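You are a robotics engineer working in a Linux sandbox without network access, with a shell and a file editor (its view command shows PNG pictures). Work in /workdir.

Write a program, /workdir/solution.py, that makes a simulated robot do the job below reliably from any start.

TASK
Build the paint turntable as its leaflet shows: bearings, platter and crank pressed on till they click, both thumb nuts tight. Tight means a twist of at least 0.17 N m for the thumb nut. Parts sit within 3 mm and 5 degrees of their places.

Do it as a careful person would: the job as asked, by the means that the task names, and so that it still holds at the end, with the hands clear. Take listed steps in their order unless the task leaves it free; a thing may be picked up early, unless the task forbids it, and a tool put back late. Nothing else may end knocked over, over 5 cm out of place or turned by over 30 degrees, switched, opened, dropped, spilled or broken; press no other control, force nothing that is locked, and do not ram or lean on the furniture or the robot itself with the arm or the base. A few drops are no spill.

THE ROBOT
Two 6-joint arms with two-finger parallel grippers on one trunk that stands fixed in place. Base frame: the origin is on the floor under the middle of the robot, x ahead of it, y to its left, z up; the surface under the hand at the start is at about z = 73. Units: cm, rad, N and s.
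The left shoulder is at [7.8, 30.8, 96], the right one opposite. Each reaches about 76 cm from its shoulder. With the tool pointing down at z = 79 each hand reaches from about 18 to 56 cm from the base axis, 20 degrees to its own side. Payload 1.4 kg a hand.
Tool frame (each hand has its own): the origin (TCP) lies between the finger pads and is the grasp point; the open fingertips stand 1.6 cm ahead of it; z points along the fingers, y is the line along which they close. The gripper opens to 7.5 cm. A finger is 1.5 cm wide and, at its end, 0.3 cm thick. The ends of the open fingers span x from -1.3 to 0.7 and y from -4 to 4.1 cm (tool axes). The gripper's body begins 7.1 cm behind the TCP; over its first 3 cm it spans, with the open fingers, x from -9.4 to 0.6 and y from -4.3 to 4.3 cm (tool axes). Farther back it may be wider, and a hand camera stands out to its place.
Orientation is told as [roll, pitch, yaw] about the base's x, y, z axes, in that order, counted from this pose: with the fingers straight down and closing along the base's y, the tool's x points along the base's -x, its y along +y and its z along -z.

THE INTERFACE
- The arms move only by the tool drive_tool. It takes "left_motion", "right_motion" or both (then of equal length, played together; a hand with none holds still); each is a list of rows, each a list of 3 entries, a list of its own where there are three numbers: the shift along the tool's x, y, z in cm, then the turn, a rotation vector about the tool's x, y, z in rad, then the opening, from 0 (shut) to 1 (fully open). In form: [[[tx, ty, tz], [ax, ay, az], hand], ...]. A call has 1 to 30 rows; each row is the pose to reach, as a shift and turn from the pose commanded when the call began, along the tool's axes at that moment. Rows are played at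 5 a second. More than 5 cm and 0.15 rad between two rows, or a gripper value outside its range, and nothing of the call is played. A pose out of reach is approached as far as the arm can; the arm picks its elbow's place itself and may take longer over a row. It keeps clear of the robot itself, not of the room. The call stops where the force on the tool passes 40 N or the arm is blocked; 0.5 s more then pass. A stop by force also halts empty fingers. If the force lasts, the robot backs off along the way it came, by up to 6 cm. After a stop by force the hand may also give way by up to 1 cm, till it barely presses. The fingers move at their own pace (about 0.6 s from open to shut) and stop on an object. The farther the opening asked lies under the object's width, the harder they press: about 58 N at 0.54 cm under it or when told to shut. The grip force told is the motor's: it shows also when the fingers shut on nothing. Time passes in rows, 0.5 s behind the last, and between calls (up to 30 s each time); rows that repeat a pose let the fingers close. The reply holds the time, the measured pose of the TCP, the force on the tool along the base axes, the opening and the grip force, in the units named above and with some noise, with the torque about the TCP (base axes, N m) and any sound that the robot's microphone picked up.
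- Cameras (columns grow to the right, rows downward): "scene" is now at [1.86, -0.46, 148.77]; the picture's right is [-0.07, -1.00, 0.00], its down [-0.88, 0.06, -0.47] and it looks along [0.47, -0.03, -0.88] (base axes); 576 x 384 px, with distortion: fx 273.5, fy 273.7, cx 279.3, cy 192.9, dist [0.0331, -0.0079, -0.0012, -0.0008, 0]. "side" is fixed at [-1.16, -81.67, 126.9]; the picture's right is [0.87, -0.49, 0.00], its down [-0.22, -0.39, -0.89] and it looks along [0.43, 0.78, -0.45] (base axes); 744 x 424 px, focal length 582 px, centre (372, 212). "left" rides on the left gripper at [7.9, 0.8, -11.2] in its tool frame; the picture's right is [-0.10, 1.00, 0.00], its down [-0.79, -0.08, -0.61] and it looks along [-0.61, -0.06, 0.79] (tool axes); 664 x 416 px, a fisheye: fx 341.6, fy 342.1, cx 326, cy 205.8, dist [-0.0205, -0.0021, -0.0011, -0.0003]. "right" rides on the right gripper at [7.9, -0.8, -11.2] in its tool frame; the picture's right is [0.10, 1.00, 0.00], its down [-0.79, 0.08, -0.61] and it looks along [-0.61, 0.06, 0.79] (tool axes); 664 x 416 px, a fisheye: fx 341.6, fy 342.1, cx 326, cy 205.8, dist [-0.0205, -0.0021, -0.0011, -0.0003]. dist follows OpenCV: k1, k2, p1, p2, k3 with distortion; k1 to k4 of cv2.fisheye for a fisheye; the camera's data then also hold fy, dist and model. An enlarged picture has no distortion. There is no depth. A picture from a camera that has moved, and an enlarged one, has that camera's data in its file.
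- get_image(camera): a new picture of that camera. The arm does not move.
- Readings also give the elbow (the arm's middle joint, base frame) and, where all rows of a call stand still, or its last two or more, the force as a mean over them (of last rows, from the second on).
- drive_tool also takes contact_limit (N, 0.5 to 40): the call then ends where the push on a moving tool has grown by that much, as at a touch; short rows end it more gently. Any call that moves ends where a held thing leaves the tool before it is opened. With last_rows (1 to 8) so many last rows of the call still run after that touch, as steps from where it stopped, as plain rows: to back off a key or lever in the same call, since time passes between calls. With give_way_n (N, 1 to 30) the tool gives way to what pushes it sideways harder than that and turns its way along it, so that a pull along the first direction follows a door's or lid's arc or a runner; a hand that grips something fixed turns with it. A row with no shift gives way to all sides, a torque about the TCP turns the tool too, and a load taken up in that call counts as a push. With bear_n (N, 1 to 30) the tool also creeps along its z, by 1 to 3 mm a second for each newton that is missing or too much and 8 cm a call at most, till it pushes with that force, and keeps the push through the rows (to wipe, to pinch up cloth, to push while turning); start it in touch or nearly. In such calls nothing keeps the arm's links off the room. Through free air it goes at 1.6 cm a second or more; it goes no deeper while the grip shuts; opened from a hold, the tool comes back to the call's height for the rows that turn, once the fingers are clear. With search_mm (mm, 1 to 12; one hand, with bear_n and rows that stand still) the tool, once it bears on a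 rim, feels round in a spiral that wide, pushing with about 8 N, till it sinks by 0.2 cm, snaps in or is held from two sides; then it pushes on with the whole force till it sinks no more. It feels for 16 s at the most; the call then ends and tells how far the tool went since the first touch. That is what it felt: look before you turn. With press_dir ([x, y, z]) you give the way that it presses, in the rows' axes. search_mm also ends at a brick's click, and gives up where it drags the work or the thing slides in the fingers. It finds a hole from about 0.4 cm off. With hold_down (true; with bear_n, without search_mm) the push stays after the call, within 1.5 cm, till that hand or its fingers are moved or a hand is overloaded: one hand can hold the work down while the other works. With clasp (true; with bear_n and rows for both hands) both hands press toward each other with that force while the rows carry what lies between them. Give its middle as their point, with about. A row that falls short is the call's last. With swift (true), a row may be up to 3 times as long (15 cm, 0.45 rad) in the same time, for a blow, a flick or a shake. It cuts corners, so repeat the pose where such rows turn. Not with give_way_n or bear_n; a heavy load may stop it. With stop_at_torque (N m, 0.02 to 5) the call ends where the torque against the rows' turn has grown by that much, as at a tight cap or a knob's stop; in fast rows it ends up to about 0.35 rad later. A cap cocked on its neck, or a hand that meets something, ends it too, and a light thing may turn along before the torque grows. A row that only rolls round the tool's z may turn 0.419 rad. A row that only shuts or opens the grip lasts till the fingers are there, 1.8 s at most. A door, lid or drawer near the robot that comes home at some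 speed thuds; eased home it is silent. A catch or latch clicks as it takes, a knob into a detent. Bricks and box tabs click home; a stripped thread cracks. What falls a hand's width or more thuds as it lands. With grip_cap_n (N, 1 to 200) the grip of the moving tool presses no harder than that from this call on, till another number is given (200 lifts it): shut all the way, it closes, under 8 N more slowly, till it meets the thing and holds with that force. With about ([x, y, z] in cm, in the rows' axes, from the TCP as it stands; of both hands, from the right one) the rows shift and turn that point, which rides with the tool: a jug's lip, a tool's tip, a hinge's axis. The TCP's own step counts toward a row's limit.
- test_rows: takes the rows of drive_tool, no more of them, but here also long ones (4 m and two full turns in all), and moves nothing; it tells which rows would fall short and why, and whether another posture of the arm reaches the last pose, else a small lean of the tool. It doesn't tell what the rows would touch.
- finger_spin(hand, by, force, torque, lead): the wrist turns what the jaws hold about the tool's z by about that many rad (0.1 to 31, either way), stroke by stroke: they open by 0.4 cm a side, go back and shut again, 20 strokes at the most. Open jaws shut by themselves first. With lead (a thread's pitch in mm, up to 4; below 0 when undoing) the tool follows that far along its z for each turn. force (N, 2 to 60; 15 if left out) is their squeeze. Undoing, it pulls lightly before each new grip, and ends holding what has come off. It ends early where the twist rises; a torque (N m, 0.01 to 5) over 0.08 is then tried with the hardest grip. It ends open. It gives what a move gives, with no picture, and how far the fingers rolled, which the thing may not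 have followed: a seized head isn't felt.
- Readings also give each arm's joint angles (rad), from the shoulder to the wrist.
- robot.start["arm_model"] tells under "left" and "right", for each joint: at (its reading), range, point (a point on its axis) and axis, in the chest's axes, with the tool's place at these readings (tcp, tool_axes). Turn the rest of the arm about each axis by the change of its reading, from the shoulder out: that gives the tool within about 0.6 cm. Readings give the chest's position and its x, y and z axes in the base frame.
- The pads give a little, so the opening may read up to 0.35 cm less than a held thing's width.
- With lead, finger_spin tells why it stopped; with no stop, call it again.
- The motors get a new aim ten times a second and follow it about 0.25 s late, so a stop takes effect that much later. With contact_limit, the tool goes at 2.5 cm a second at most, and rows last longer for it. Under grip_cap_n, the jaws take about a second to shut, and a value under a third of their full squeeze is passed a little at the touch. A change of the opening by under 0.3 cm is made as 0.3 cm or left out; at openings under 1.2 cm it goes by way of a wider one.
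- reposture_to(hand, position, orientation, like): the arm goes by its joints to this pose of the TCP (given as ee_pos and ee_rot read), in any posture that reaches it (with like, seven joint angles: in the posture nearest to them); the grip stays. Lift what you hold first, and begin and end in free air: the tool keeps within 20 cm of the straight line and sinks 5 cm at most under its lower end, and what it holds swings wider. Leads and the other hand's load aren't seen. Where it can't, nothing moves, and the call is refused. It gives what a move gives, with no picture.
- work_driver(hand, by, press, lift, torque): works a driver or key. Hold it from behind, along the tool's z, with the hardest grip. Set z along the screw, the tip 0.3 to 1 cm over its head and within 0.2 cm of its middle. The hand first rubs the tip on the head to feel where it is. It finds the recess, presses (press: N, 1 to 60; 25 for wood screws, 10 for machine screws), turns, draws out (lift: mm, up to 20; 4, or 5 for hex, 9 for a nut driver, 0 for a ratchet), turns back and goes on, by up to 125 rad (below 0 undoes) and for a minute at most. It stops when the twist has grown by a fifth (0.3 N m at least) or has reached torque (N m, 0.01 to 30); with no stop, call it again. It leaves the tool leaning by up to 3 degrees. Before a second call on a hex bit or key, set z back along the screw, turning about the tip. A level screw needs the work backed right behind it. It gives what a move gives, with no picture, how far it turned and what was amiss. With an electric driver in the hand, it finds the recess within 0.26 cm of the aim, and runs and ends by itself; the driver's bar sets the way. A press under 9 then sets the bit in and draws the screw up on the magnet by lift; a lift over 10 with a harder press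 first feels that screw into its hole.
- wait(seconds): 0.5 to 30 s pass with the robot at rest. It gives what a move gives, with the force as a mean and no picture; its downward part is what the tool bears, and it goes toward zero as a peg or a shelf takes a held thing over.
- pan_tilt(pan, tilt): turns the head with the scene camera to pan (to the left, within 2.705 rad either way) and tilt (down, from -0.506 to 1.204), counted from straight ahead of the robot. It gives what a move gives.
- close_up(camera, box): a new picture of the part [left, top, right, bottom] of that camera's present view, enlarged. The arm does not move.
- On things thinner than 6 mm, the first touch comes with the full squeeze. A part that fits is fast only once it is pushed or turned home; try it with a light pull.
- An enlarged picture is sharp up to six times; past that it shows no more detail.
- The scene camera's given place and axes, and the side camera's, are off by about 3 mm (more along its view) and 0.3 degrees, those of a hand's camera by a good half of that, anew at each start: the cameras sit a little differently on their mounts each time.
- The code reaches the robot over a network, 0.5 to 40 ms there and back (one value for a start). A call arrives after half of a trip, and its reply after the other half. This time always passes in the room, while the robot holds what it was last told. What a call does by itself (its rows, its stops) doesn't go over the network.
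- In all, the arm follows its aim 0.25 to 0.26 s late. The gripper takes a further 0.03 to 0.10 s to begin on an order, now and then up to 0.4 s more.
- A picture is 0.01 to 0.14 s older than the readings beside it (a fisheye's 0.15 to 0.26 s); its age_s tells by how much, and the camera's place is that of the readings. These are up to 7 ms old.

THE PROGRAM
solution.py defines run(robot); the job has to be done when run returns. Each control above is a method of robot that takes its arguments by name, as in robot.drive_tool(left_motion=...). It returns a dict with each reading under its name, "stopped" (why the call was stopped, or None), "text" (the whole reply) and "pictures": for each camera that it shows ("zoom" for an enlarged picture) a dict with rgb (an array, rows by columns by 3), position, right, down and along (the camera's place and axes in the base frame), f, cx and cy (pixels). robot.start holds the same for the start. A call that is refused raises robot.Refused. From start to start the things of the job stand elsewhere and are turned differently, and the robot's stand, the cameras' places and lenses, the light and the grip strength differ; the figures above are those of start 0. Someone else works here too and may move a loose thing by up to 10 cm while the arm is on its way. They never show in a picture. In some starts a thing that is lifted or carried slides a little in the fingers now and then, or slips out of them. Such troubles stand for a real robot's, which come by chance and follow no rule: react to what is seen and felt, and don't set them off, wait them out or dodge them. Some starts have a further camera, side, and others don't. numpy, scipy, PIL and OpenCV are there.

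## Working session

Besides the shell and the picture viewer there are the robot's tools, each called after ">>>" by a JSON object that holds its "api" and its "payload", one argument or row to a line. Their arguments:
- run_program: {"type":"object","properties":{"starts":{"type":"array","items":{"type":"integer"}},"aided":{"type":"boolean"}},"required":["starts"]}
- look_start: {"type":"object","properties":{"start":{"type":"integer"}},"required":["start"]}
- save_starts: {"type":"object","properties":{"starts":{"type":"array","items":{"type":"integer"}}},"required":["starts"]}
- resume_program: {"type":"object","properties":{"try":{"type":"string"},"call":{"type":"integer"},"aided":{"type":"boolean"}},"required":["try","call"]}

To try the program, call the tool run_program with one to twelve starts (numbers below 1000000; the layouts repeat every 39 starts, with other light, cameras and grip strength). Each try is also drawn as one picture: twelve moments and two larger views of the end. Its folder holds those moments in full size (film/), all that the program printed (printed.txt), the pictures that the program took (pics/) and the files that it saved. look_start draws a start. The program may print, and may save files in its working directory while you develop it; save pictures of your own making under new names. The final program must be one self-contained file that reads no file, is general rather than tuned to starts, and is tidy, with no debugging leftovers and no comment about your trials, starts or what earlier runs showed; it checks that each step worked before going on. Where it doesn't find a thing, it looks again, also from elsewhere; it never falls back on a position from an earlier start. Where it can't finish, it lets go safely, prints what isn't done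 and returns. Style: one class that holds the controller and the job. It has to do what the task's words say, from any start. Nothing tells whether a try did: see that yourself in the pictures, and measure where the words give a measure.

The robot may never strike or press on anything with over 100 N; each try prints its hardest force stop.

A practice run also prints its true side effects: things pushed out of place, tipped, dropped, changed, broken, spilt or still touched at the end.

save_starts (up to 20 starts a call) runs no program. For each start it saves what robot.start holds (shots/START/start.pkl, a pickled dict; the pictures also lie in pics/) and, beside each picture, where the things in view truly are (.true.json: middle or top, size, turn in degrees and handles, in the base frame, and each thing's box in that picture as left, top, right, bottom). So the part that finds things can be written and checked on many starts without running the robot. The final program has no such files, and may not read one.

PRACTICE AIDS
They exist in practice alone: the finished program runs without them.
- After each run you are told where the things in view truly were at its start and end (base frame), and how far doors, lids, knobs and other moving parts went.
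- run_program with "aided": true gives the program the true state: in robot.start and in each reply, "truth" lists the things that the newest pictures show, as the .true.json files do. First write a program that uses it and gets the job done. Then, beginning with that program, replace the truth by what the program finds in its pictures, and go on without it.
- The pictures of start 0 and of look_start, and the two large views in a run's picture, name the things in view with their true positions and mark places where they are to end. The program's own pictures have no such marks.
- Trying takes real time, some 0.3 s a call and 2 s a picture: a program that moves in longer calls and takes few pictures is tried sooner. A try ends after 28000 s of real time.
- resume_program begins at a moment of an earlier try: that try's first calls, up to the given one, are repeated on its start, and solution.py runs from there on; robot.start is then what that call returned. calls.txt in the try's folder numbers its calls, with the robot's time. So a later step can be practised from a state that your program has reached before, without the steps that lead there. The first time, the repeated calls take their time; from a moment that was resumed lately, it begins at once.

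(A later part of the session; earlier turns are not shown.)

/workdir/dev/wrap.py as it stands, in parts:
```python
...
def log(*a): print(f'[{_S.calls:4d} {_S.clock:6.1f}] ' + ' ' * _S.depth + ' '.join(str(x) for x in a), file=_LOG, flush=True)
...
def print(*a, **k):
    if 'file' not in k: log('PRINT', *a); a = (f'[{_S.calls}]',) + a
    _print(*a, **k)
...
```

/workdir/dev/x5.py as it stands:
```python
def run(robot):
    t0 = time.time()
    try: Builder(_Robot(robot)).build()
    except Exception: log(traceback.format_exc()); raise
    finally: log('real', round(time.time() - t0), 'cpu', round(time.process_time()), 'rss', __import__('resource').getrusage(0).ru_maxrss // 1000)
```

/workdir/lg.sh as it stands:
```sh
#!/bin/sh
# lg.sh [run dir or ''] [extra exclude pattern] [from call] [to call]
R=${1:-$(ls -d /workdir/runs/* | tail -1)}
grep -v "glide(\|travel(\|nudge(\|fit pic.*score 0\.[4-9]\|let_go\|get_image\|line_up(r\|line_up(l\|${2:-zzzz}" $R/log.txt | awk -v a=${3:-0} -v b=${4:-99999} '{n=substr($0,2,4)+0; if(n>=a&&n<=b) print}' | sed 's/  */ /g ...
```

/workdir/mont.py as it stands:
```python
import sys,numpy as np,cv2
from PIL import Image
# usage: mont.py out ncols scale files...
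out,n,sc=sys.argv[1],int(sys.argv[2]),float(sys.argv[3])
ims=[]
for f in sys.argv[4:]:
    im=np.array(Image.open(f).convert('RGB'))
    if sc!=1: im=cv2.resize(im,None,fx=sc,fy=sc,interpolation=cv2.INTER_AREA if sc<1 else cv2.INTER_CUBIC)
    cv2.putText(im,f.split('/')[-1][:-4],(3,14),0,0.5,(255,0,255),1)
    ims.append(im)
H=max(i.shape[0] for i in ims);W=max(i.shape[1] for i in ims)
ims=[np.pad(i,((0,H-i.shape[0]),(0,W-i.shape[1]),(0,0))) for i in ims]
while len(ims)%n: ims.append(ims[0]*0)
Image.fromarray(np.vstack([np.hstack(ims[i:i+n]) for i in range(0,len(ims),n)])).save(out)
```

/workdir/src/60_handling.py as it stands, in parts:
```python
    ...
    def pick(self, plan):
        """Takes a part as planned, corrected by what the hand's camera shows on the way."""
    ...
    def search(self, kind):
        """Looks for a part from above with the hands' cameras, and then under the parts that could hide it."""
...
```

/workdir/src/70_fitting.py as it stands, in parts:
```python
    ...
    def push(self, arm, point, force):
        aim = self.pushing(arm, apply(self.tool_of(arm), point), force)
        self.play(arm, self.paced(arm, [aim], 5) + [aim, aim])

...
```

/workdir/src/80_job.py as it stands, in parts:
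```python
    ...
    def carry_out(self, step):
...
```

```bash
cd /workdir; tail -1 runs/035_start12/log.txt; tail -1 runs/035_start7/log.txt; ./lg.sh runs/035_start12 "fit pic" 560 760 | cut -c1-150 | head -90
```

```text
[1100 1597.8] real 2730 cpu 88 rss 236
[1050 1501.8] real 2132 cpu 63 rss 295
[562 675.1] place(right, thumb nut)
[562 675.1] carry_to(right, thumb nut)
[563 677.4] enter(right, thumb nut)
[565 678.4] observe(right, True) w 2.27 F [-6.1, -6.8, -1.4] part [-9.36 0.13 6.38] lean 1.5 hd 49.1
[571 684.3] observe(right, False) w 2.27 F [0.3, 0.1, 0.1] part [-9.65 0.09 4.23] lean 0.7 hd 49.3
[581 692.8] observe(right, False) w 2.27 F [0.3, 0.5, 0.1] part [-9.59 0.11 4.22] lean 0.9 hd 49.2
[582 694.5] lower(right, 0.42, 1.00) w 2.27 F [-2.8, -4.0, 2.1] part [-9.51 -0.13 3.7 ] lean 1.3 hd 49.3
[583 696.4] sink(right, thumb nut, 3.15) w 2.27 F [4.6, 6.9, 1.0] part [-9.49 0.11 3.4 ] lean 0.4 hd 49.4
[585 697.5] observe(right) w 2.27 F [4.6, 6.3, 0.6] part [-9.5 0.05 3.37] lean 0.7 hd 49.5
[590 702.0] inspect(right, thumb nut) seat 3.39 base [36.22 -9.79 74.6 ] -84.0 w 3.28
[590 702.0] screw_down(thumb nut)
[590 702.0] plan_strokes(thumb nut) -> right c5.2 n21 tilt0 
[594 708.8] inspect(right, thumb nut) seat 3.39 base [36.19 -9.53 74.59] -83.6 w 3.78
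[597 711.7] inspect(right, thumb nut) seat 3.41 base [36.14 -9.54 74.6 ] -83.6 w 3.78
[598 718.3] twist_on(right, [35.08 -0.12 77.39]) -> 0.10 w 2.32 F [5.6, 3.8, 0.4]
[601 724.8] inspect(right, thumb nut) seat 3.37 base [36.2 -9.47 74.73] -83.4 w 3.89
[602 727.1] > drive_tool stopped in row 6 (right hand): the held thing left the tool; the commanded pose is now the measured one stopped in row 6 (rig
[602 727.1] !! screw_down Setback the right arm stopped: stopped in row 6 (right hand): the held thing left the tool; the commanded pose is now the me
[602 727.1] PRINT Setback: the right arm stopped: stopped in row 6 (right hand): the held thing left the tool; the commanded pose is now the measured 
[602 727.1] free_hands()
[606 732.4] > reposture_to None 
[606 732.4] anchor(right) tcp [34.87 -0.23 83.09] w 3.33 F [-0.2, 0.3, -0.4]
[606 732.4] survey([-0.12,1.04])
[608 739.3] > pan_tilt None 
[614 739.3] collect(ns, arr)
[614 739.3] =collect missing 
[614 739.3] =survey missing base [36.2 -9.47 74.6 ] -83.4
[614 739.3] carry_out(thumb nut)
[614 739.3] screw_down(thumb nut)
[614 739.3] plan_strokes(thumb nut) -> right c6.1 n21 tilt0 
[617 751.9] inspect(right, thumb nut) seat 3.31 base [36.16 -9.51 74.62] -83.2 w 3.84
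[620 755.2] inspect(right, thumb nut) seat 3.36 base [36.23 -9.72 74.61] -83.6 w 3.84
[621 761.8] twist_on(right, [35.16 -0.29 77.36]) -> 0.10 w 2.32 F [4.1, 3.0, 1.2]
[626 770.4] !! inspect Setback the base is not where it was
[626 770.4] PRINT Setback: the base is not where it was.
[626 770.4] free_hands()
[630 775.8] > reposture_to None 
[630 775.8] anchor(right) tcp [34.93 -0.63 83.14] w 4.76 F [-0.2, -0.7, -0.4]
[630 775.8] survey([0.10,1.00])
[632 783.5] > pan_tilt None 
[638 783.5] collect(ns, arr)
[638 783.5] =collect missing 
[638 783.5] =survey missing base [40.72 -9.05 74.6 ] -57.3
[638 783.5] carry_out(thumb nut)
[638 783.5] screw_down(thumb nut)
[638 783.5] plan_strokes(thumb nut) -> right c6.1 n21 tilt0 
[642 797.2] inspect(right, thumb nut) seat 3.44 base [40.62 -8.88 74.59] -56.7 w 3.75
[645 800.4] inspect(right, thumb nut) seat 3.44 base [40.54 -8.81 74.57] -56.7 w 3.75
[646 806.9] twist_on(right, [35.35 -0.88 77.36]) -> 0.08 w 2.32 F [5.2, 4.8, 0.8]
[650 814.4] inspect(right, thumb nut) seat 3.35 base [40.52 -8.7 74.68] -56.7 w 3.84
[651 817.3] > drive_tool stopped in row 6 (right hand): the held thing left the tool; the commanded pose is now the measured one stopped in row 6 (rig
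[651 817.3] !! screw_down Setback the right arm stopped: stopped in row 6 (right hand): the held thing left the tool; the commanded pose is now the me
[651 817.3] PRINT Setback: the right arm stopped: stopped in row 6 (right hand): the held thing left the tool; the commanded pose is now the measured 
[651 817.3] free_hands()
[655 822.5] > reposture_to None 
[655 822.5] anchor(right) tcp [35.18 -1.14 83.1 ] w 3.33 F [0.2, -0.5, -1.2]
[655 822.5] survey([-0.30,1.00])
[657 830.0] > pan_tilt None 
[663 830.0] collect(ns, arr)
[663 830.0] =collect missing 
[663 830.0] =survey missing base [40.52 -8.7 74.6 ] -56.7
[663 830.0] carry_out(thumb nut)
[663 830.0] screw_down(thumb nut)
[663 830.0] plan_strokes(thumb nut) -> right c6.1 n21 tilt0 
[667 843.7] inspect(right, thumb nut) seat 3.26 base [40.53 -8.71 74.57] -56.6 w 3.81
[670 847.1] inspect(right, thumb nut) seat 3.28 base [40.7 -8.84 74.61] -56.0 w 3.81
[671 853.6] twist_on(right, [35.38 -1. 77.41]) -> 0.10 w 2.35 F [4.6, 4.6, 0.8]
[674 859.9] inspect(right, thumb nut) seat 3.28 base [40.56 -8.71 74.69] -56.5 w 3.75
[675 862.7] > drive_tool stopped in row 6 (right hand): the held thing left the tool; the commanded pose is now the measured one stopped in row 6 (rig
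[675 862.7] !! screw_down Setback the right arm stopped: stopped in row 6 (right hand): the held thing left the tool; the commanded pose is now the me
[675 862.7] PRINT Setback: the right arm stopped: stopped in row 6 (right hand): the held thing left the tool; the commanded pose is now the measured 
[675 862.7] free_hands()
[679 867.9] > reposture_to None 
[679 867.9] anchor(right) tcp [35.27 -1.23 83.17] w 3.33 F [-0.1, 0.0, -0.9]
[679 867.9] survey([-0.12,1.12])
[681 875.0] > pan_tilt None 
[687 875.0] collect(ns, arr)
[687 875.0] =collect missing 
[687 875.0] =survey missing base [40.56 -8.71 74.6 ] -56.5
[687 875.0] carry_out(thumb nut)
[687 875.0] screw_down(thumb nut)
[687 875.0] plan_strokes(thumb nut) -> left c6.1 n21 tilt8 
[690 887.2] inspect(left, thumb nut) seat 3.25 base [40.39 -8.72 74.28] -56.9 w 3.78
[694 891.6] inspect(left, thumb nut) seat 3.28 base [40.27 -8.74 74.31] -57.0 w 3.78
[695 898.1] twist_on(left, [35.13 -0.77 77.09]) -> 0.13 w 2.35 F [3.8, -5.7, -0.5]
[699 905.7] inspect(left, thumb nut) seat 3.17 base [40.5 -8.59 74.48] -56.5 w 3.86
[700 912.2] twist_on(left, [35.31 -0.67 77.3 ]) -> 0.13 w 2.32 F [5.0, -6.0, 1.1]
[703 918.7] inspect(left, thumb nut) seat 3.12 base [40.43 -8.52 74.49] -56.7 w 3.81
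[704 925.2] twist_on(left, [35.25 -0.59 77.34]) -> 0.15 w 2.35 F [4.2, -6.3, -0.2]
[707 932.0] inspect(left, thumb nut) seat 3.09 base [40.41 -8.48 74.5 ] -56.8 w 3.86
```

View /workdir/runs/035_start12/film.png

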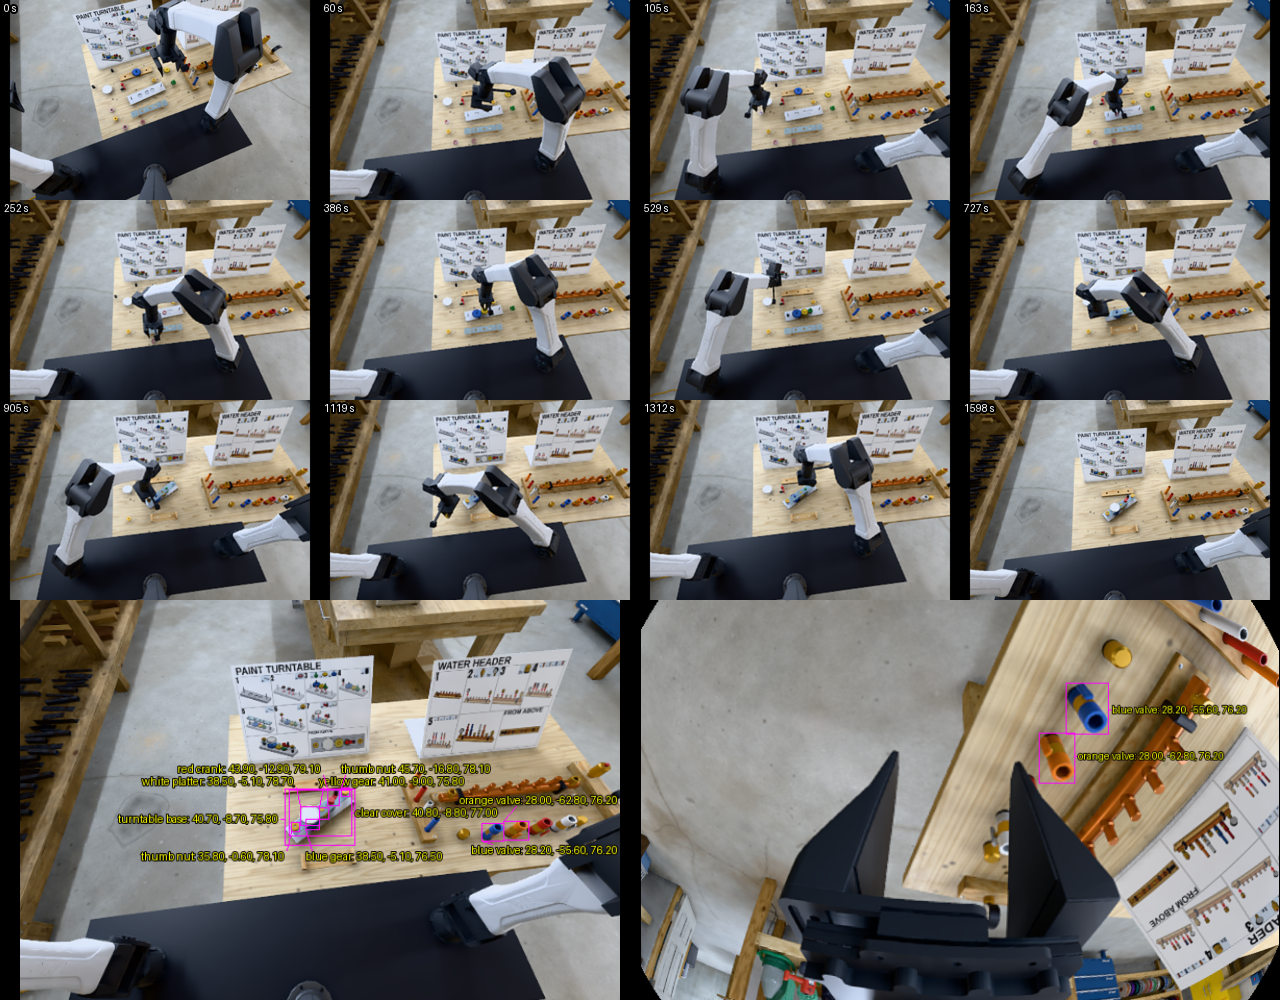

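```bash
cd /workdir && R=runs/035_start12; awk '$1+0>=596 && $1+0<=603 || $1+0>=619 && $1+0<=627' $R/calls.txt | cut -c1-260; grep -n "^\[ 60[12]\|^\[ 62[1-6]" $R/log.txt | cut -c1-330; ls $R/v59[47].jpg $R/v60*.jpg $R/v62*.jpg; python mont.py pics/m.png 4 0.5 $R/v597.jpg $R/v601.jpg $R/v620.jpg $R/v626.jpg
```

```text
596 711.7 s wait
597 711.7 s close_up
598 718.3 s drive_tool
599 723.8 s drive_tool
600 724.8 s wait
601 724.8 s close_up
602 727.1 s drive_tool
603 728.5 s drive_tool
619 755.2 s wait
620 755.3 s close_up
621 761.8 s drive_tool
622 767.3 s drive_tool
623 768.3 s wait
624 769.3 s wait
625 770.4 s wait
626 770.4 s close_up
627 771.9 s drive_tool
667:[ 601  724.8]    fit pic601 score 0.30 n 221 d(mm) [-0.63  0.59  1.32] (deg) [0.06 0.06 0.17] at [36.2  -9.47 74.73] lean 0.1
668:[ 601  724.8]    fit pic601 score 0.66 n 187 d(mm) [-0.17 -0.02 -0.43] (deg) [ 0.46  0.62 -0.01] at [35.09 -0.05 78.11] lean 0.8
669:[ 601  724.8]   inspect(right, thumb nut)  seat 3.37 base [36.2  -9.47 74.73] -83.4 w 3.89
670:[ 602  727.1]     > drive_tool stopped in row 6 (right hand): the held thing left the tool; the commanded pose is now the measured one stopped in row 6 (right hand): the held thing left the tool; the commanded pose is now the measured one
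671:[ 602  727.1]   !! screw_down Setback the right arm stopped: stopped in row 6 (right hand): the held thing left the tool; the commanded pose is now the measured one
672:[ 602  727.1] PRINT Setback: the right arm stopped: stopped in row 6 (right hand): the held thing left the tool; the commanded pose is now the measured one.
673:[ 602  727.1] free_hands()
694:[ 621  761.8]   twist_on(right, [35.16 -0.29 77.36]) -> 0.10 w 2.32 F [4.1, 3.0, 1.2]
695:[ 626  770.4]    fit pic626 score 0.10 n 233 d(mm) [ 0.34  5.04 -0.52] (deg) [ 0.06 -0.01 -1.68] at [36.73 -9.7  74.55] lean 0.1
696:[ 626  770.4]    !! inspect Setback the base is not where it was
697:[ 626  770.4] PRINT Setback: the base is not where it was.
698:[ 626  770.4] free_hands()
runs/035_start12/v594.jpg
runs/035_start12/v597.jpg
runs/035_start12/v601.jpg
runs/035_start12/v620.jpg
runs/035_start12/v626.jpg
```

View /workdir/pics/m.png

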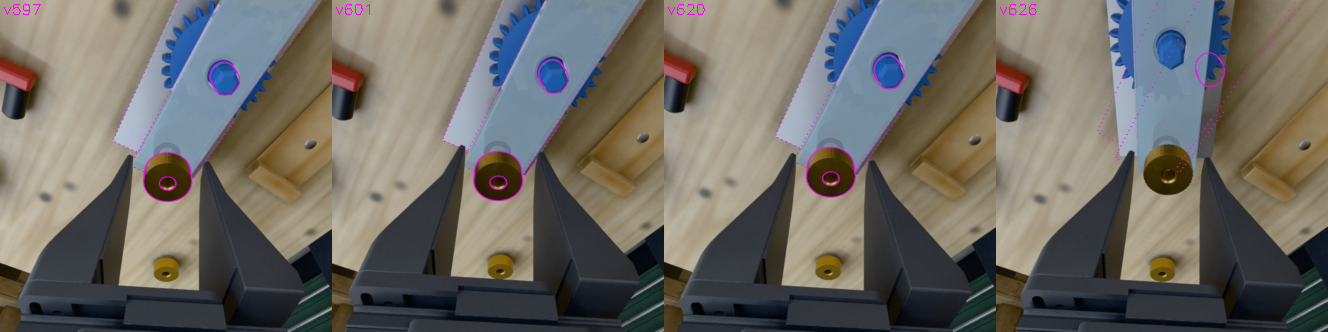

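```bash
cd /workdir && cat > dev/nuts.sh <<'E'
#!/bin/sh
# compact nut record of a run
awk '/screw_down\(/{printf "\n"} /plan_strokes/{printf "%s | ", substr($0,index($0,"->"))} /inspect\(.*thumb nut.*seat/{match($0,/seat [0-9.]+/); printf "%s ", substr($0,RSTART+5,4); h=$(NF-2)} /twist_on/{match($0,/-> [-0-9.]+/); printf "(%s) ", substr($0,RSTART+3,RLENGTH-3)} /tighten\(/{printf "T[%s] ", h}' $1/log.txt; echo
E
chmod +x dev/nuts.sh; for r in runs/035*; do dev/nuts.sh $r; done; cat > dev/stat.py <<'E'
import re,sys,numpy as np
for r in sys.argv[1:]:
    L=open(r+'/log.txt').read().split('\n'); out=[]; cur=None
    for l in L:
        m=re.match(r'\[\s*(\d+)\s+([\d.]+)\]\s*(.*)',l)
        if not m: continue
        c,t,x=int(m[1]),float(m[2]),m[3]
        if x.startswith('carry_out('): cur=dict(n=x[10:12],c=c,obs=0,wig=0,ent=0,mins=9,st=0,low=0,push=''); out.append(cur)
        if not cur: continue
        cur['e']=c
        cur['obs']+=x.startswith('observe'); cur['wig']+=x.startswith('wiggle'); cur['ent']+=x.startswith('line_up'); cur['st']+=x.startswith('put_down')
        if x.startswith('push('): cur['push']=re.search(r', (\d+)\)',x)[1]
        if x.startswith('pick('): cur['n']=cur['n'][:2]+x[5].upper()+re.search(r'tilt(\d+)',x)[1]
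        if x.startswith('PRINT Set'): cur['n']+='!'
    print(r[5:],' '.join(f"{o['n']}@{o['c']}"+(f"o{o['obs']}" if o['obs']>5 else '')+('e%d'%o['ent'] if o['ent']>1 else '')+('w%d'%o['wig'] if o['wig'] else '')+('S'*o['st'])+('p'+o['push'] if o['push'] else '') for o in out), L[-2][L[-2].find('real'):] if 'real' in L[-2] else '')
E
python dev/stat.py runs/035*; ./lg.sh runs/035_start7 "fit pic" 850 864 | cut -c1-150; grep -h "fit pic" runs/035*/log.txt | awk '{for(i=1;i<=NF;i++) if($i=="score") s=$(i+1); if(s<0.36) c[int(s*50)/50]++} END{for(k in c) print k,c[k]}' | sort -n | tr '\n' ';'
```

```text
3.39 
-> right c5.2 n21 tilt0  | 3.39 3.41 (0.10) 3.37 
-> right c6.1 n21 tilt0  | 3.31 3.36 (0.10) 
-> right c6.1 n21 tilt0  | 3.44 3.44 (0.08) 3.35 
-> right c6.1 n21 tilt0  | 3.26 3.28 (0.10) 3.28 
-> left c6.1 n21 tilt8  | 3.25 3.28 (0.13) 3.17 (0.13) 3.12 (0.15) 3.09 (0.11) 3.04 (0.11) 2.99 (0.14) 2.95 (0.07) 2.91 T[-57.3] (0.09) (0.12) (0.16) (0.08) (0.16) (0.17) (0.15) 2.88 T[-57.4] (0.09) (0.12) (0.08) (0.16) (0.13) (0.16) (0.14) 2.83 T[-57.6] (0.11) (0.12) (0.13) (0.13) (0.12) (0.14) (0.15) 2.84 T[-57.9] (0.06) (0.12) (0.12) (0.17) (0.22) (0.20) (0.21) 2.84 T[-58.1] (0.21) (0.27) (0.32) (0.39) (0.42) (0.48) (0.58) 3.58 
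-> right c5.1 n21 tilt0  | 3.49 3.49 (0.12) 3.45 (0.14) 3.37 (0.14) 3.33 (0.11) 3.29 (0.19) 3.25 (0.11) 3.20 (0.15) 3.17 (0.13) 3.12 (0.14) 3.08 (0.10) 3.04 (0.07) 3.01 (0.13) 2.95 (0.11) 2.92 T[-57.8] (0.10) (0.12) (0.13) (0.09) (0.22) (0.28) (0.38) 
3.35 
-> right c5.1 n21 tilt8  | 3.50 3.48 (0.11) 3.46 (0.08) 3.42 (0.11) 3.38 (0.10) 3.34 (0.13) 3.30 (0.12) 3.26 (0.09) 3.22 (0.08) 3.19 (0.09) 3.15 (0.13) 3.11 (0.09) 3.07 (0.11) 3.02 (0.08) 3.00 (0.15) 2.94 (0.13) 2.93 T[-89.9] (0.30) (0.13) (0.14) (0.20) (0.24) (0.21) (0.28) 2.90 T[-89.9] (0.26) (0.31) (0.33) (0.39) (0.46) (0.46) (0.51) 3.40 
-> right c5.0 n21 tilt0  | 3.42 3.36 (0.07) 3.30 (0.12) 3.26 (0.08) 3.23 (0.09) 3.18 (0.10) 3.13 (0.08) 3.09 (0.08) 3.09 (0.06) 3.01 (0.10) 2.97 (0.08) 2.93 T[-94.0] (0.05) (0.10) (0.08) (0.08) (0.03) (0.08) (0.12) 2.89 T[-94.0] (0.10) (0.11) (0.05) (0.05) (0.10) (0.06) (0.07) 2.84 T[-93.9] (0.05) (0.07) (0.07) (0.09) (0.12) (0.08) (0.10) 2.82 T[-94.0] (0.09) (0.05) (0.09) (0.07) (0.08) (0.10) (0.10) 2.77 T[-94.0] (0.08) (0.07) (0.09) (0.21) (0.35) (0.21) (0.10) 
035_start12 beL0!@42 beL0@62p15 beL8@137p15 beR16@189p21 blR15@246 yeR2@280o8 grR0@332o8 slL0@392 slL46@439o6w1 coR0@491w1 thR0!@549 th!@614 th!@638 th!@663 th@687 thR0@780 plL8@907o11e2w2p15 crR17@1005o7Sp15 real 2730 cpu 88 rss 236
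035_start7 beR8@39p21 beR0@96p21 beR8@147p21 blR23@202 yeR1@240o7 grR1@298 slR0@338 slR8!@376 slR8@391 coR0@433 thR0@472 thR16@603 plL8!@755o13e2w2S plR0@880p15 crR1@925o11e2w1Sp15 real 2132 cpu 63 rss 295
[850 1246.2] sink(left, platter, 3.20) w 5.4 F [4.8, -9.9, 2.7] part [-4.17 0.08 3.77] lean 0.3 hd -111.3
[852 1247.2] observe(left) w 5.4 F [4.1, -8.7, 2.5] part [-4.24 0. 3.74] lean 0.2 hd -111.3
[857 1261.3] wiggle(left) tcp [37.62 -8.17 81.26] w 5.4 F [-2.9, 5.0, -1.2]
[858 1262.8] sink(left, platter, 3.20) w 5.4 F [-6.5, 9.8, 0.9] part [-4.21 -0.1 3.66] lean 0.1 hd -111.2
[860 1263.9] observe(left) w 5.4 F [-7.4, 10.9, 0.1] part [-4.18 -0.04 3.73] lean 0.1 hd -111.3
[861 1266.2] !! glide Setback a pose lies beyond the left arm
[861 1266.2] PRINT Setback: a pose lies beyond the left arm.
[861 1266.2] free_hands()
0 23;0.02 1;0.1 1;0.2 1;0.26 2;0.28 4;0.3 6;0.32 6;0.34 24;
```

```bash
cd /workdir && wc -l src/* dev/wrap.py dev/x5.py && cat mk.sh
```

```text
   169 src/10_geometry.py
    59 src/20_shapes.py
    83 src/25_parts.py
   221 src/30_vision.py
   176 src/35_survey.py
   147 src/40_planning.py
   201 src/50_control.py
   127 src/55_looking.py
   202 src/60_handling.py
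    84 src/65_placing.py
   119 src/70_fitting.py
    66 src/75_nuts.py
    61 src/80_job.py
     4 src/90_run.py
   131 dev/wrap.py
     5 dev/x5.py
  1855 total
#!/bin/sh
# mk.sh [dev script]: builds solution.py from src (with the dev wrapper and script if one is given)
cd /workdir
if [ -n "$1" ]; then cat src/[1-8]*.py dev/wrap.py "$1" > solution.py; else cat src/*.py > solution.py; fi
python -m py_compile solution.py
```

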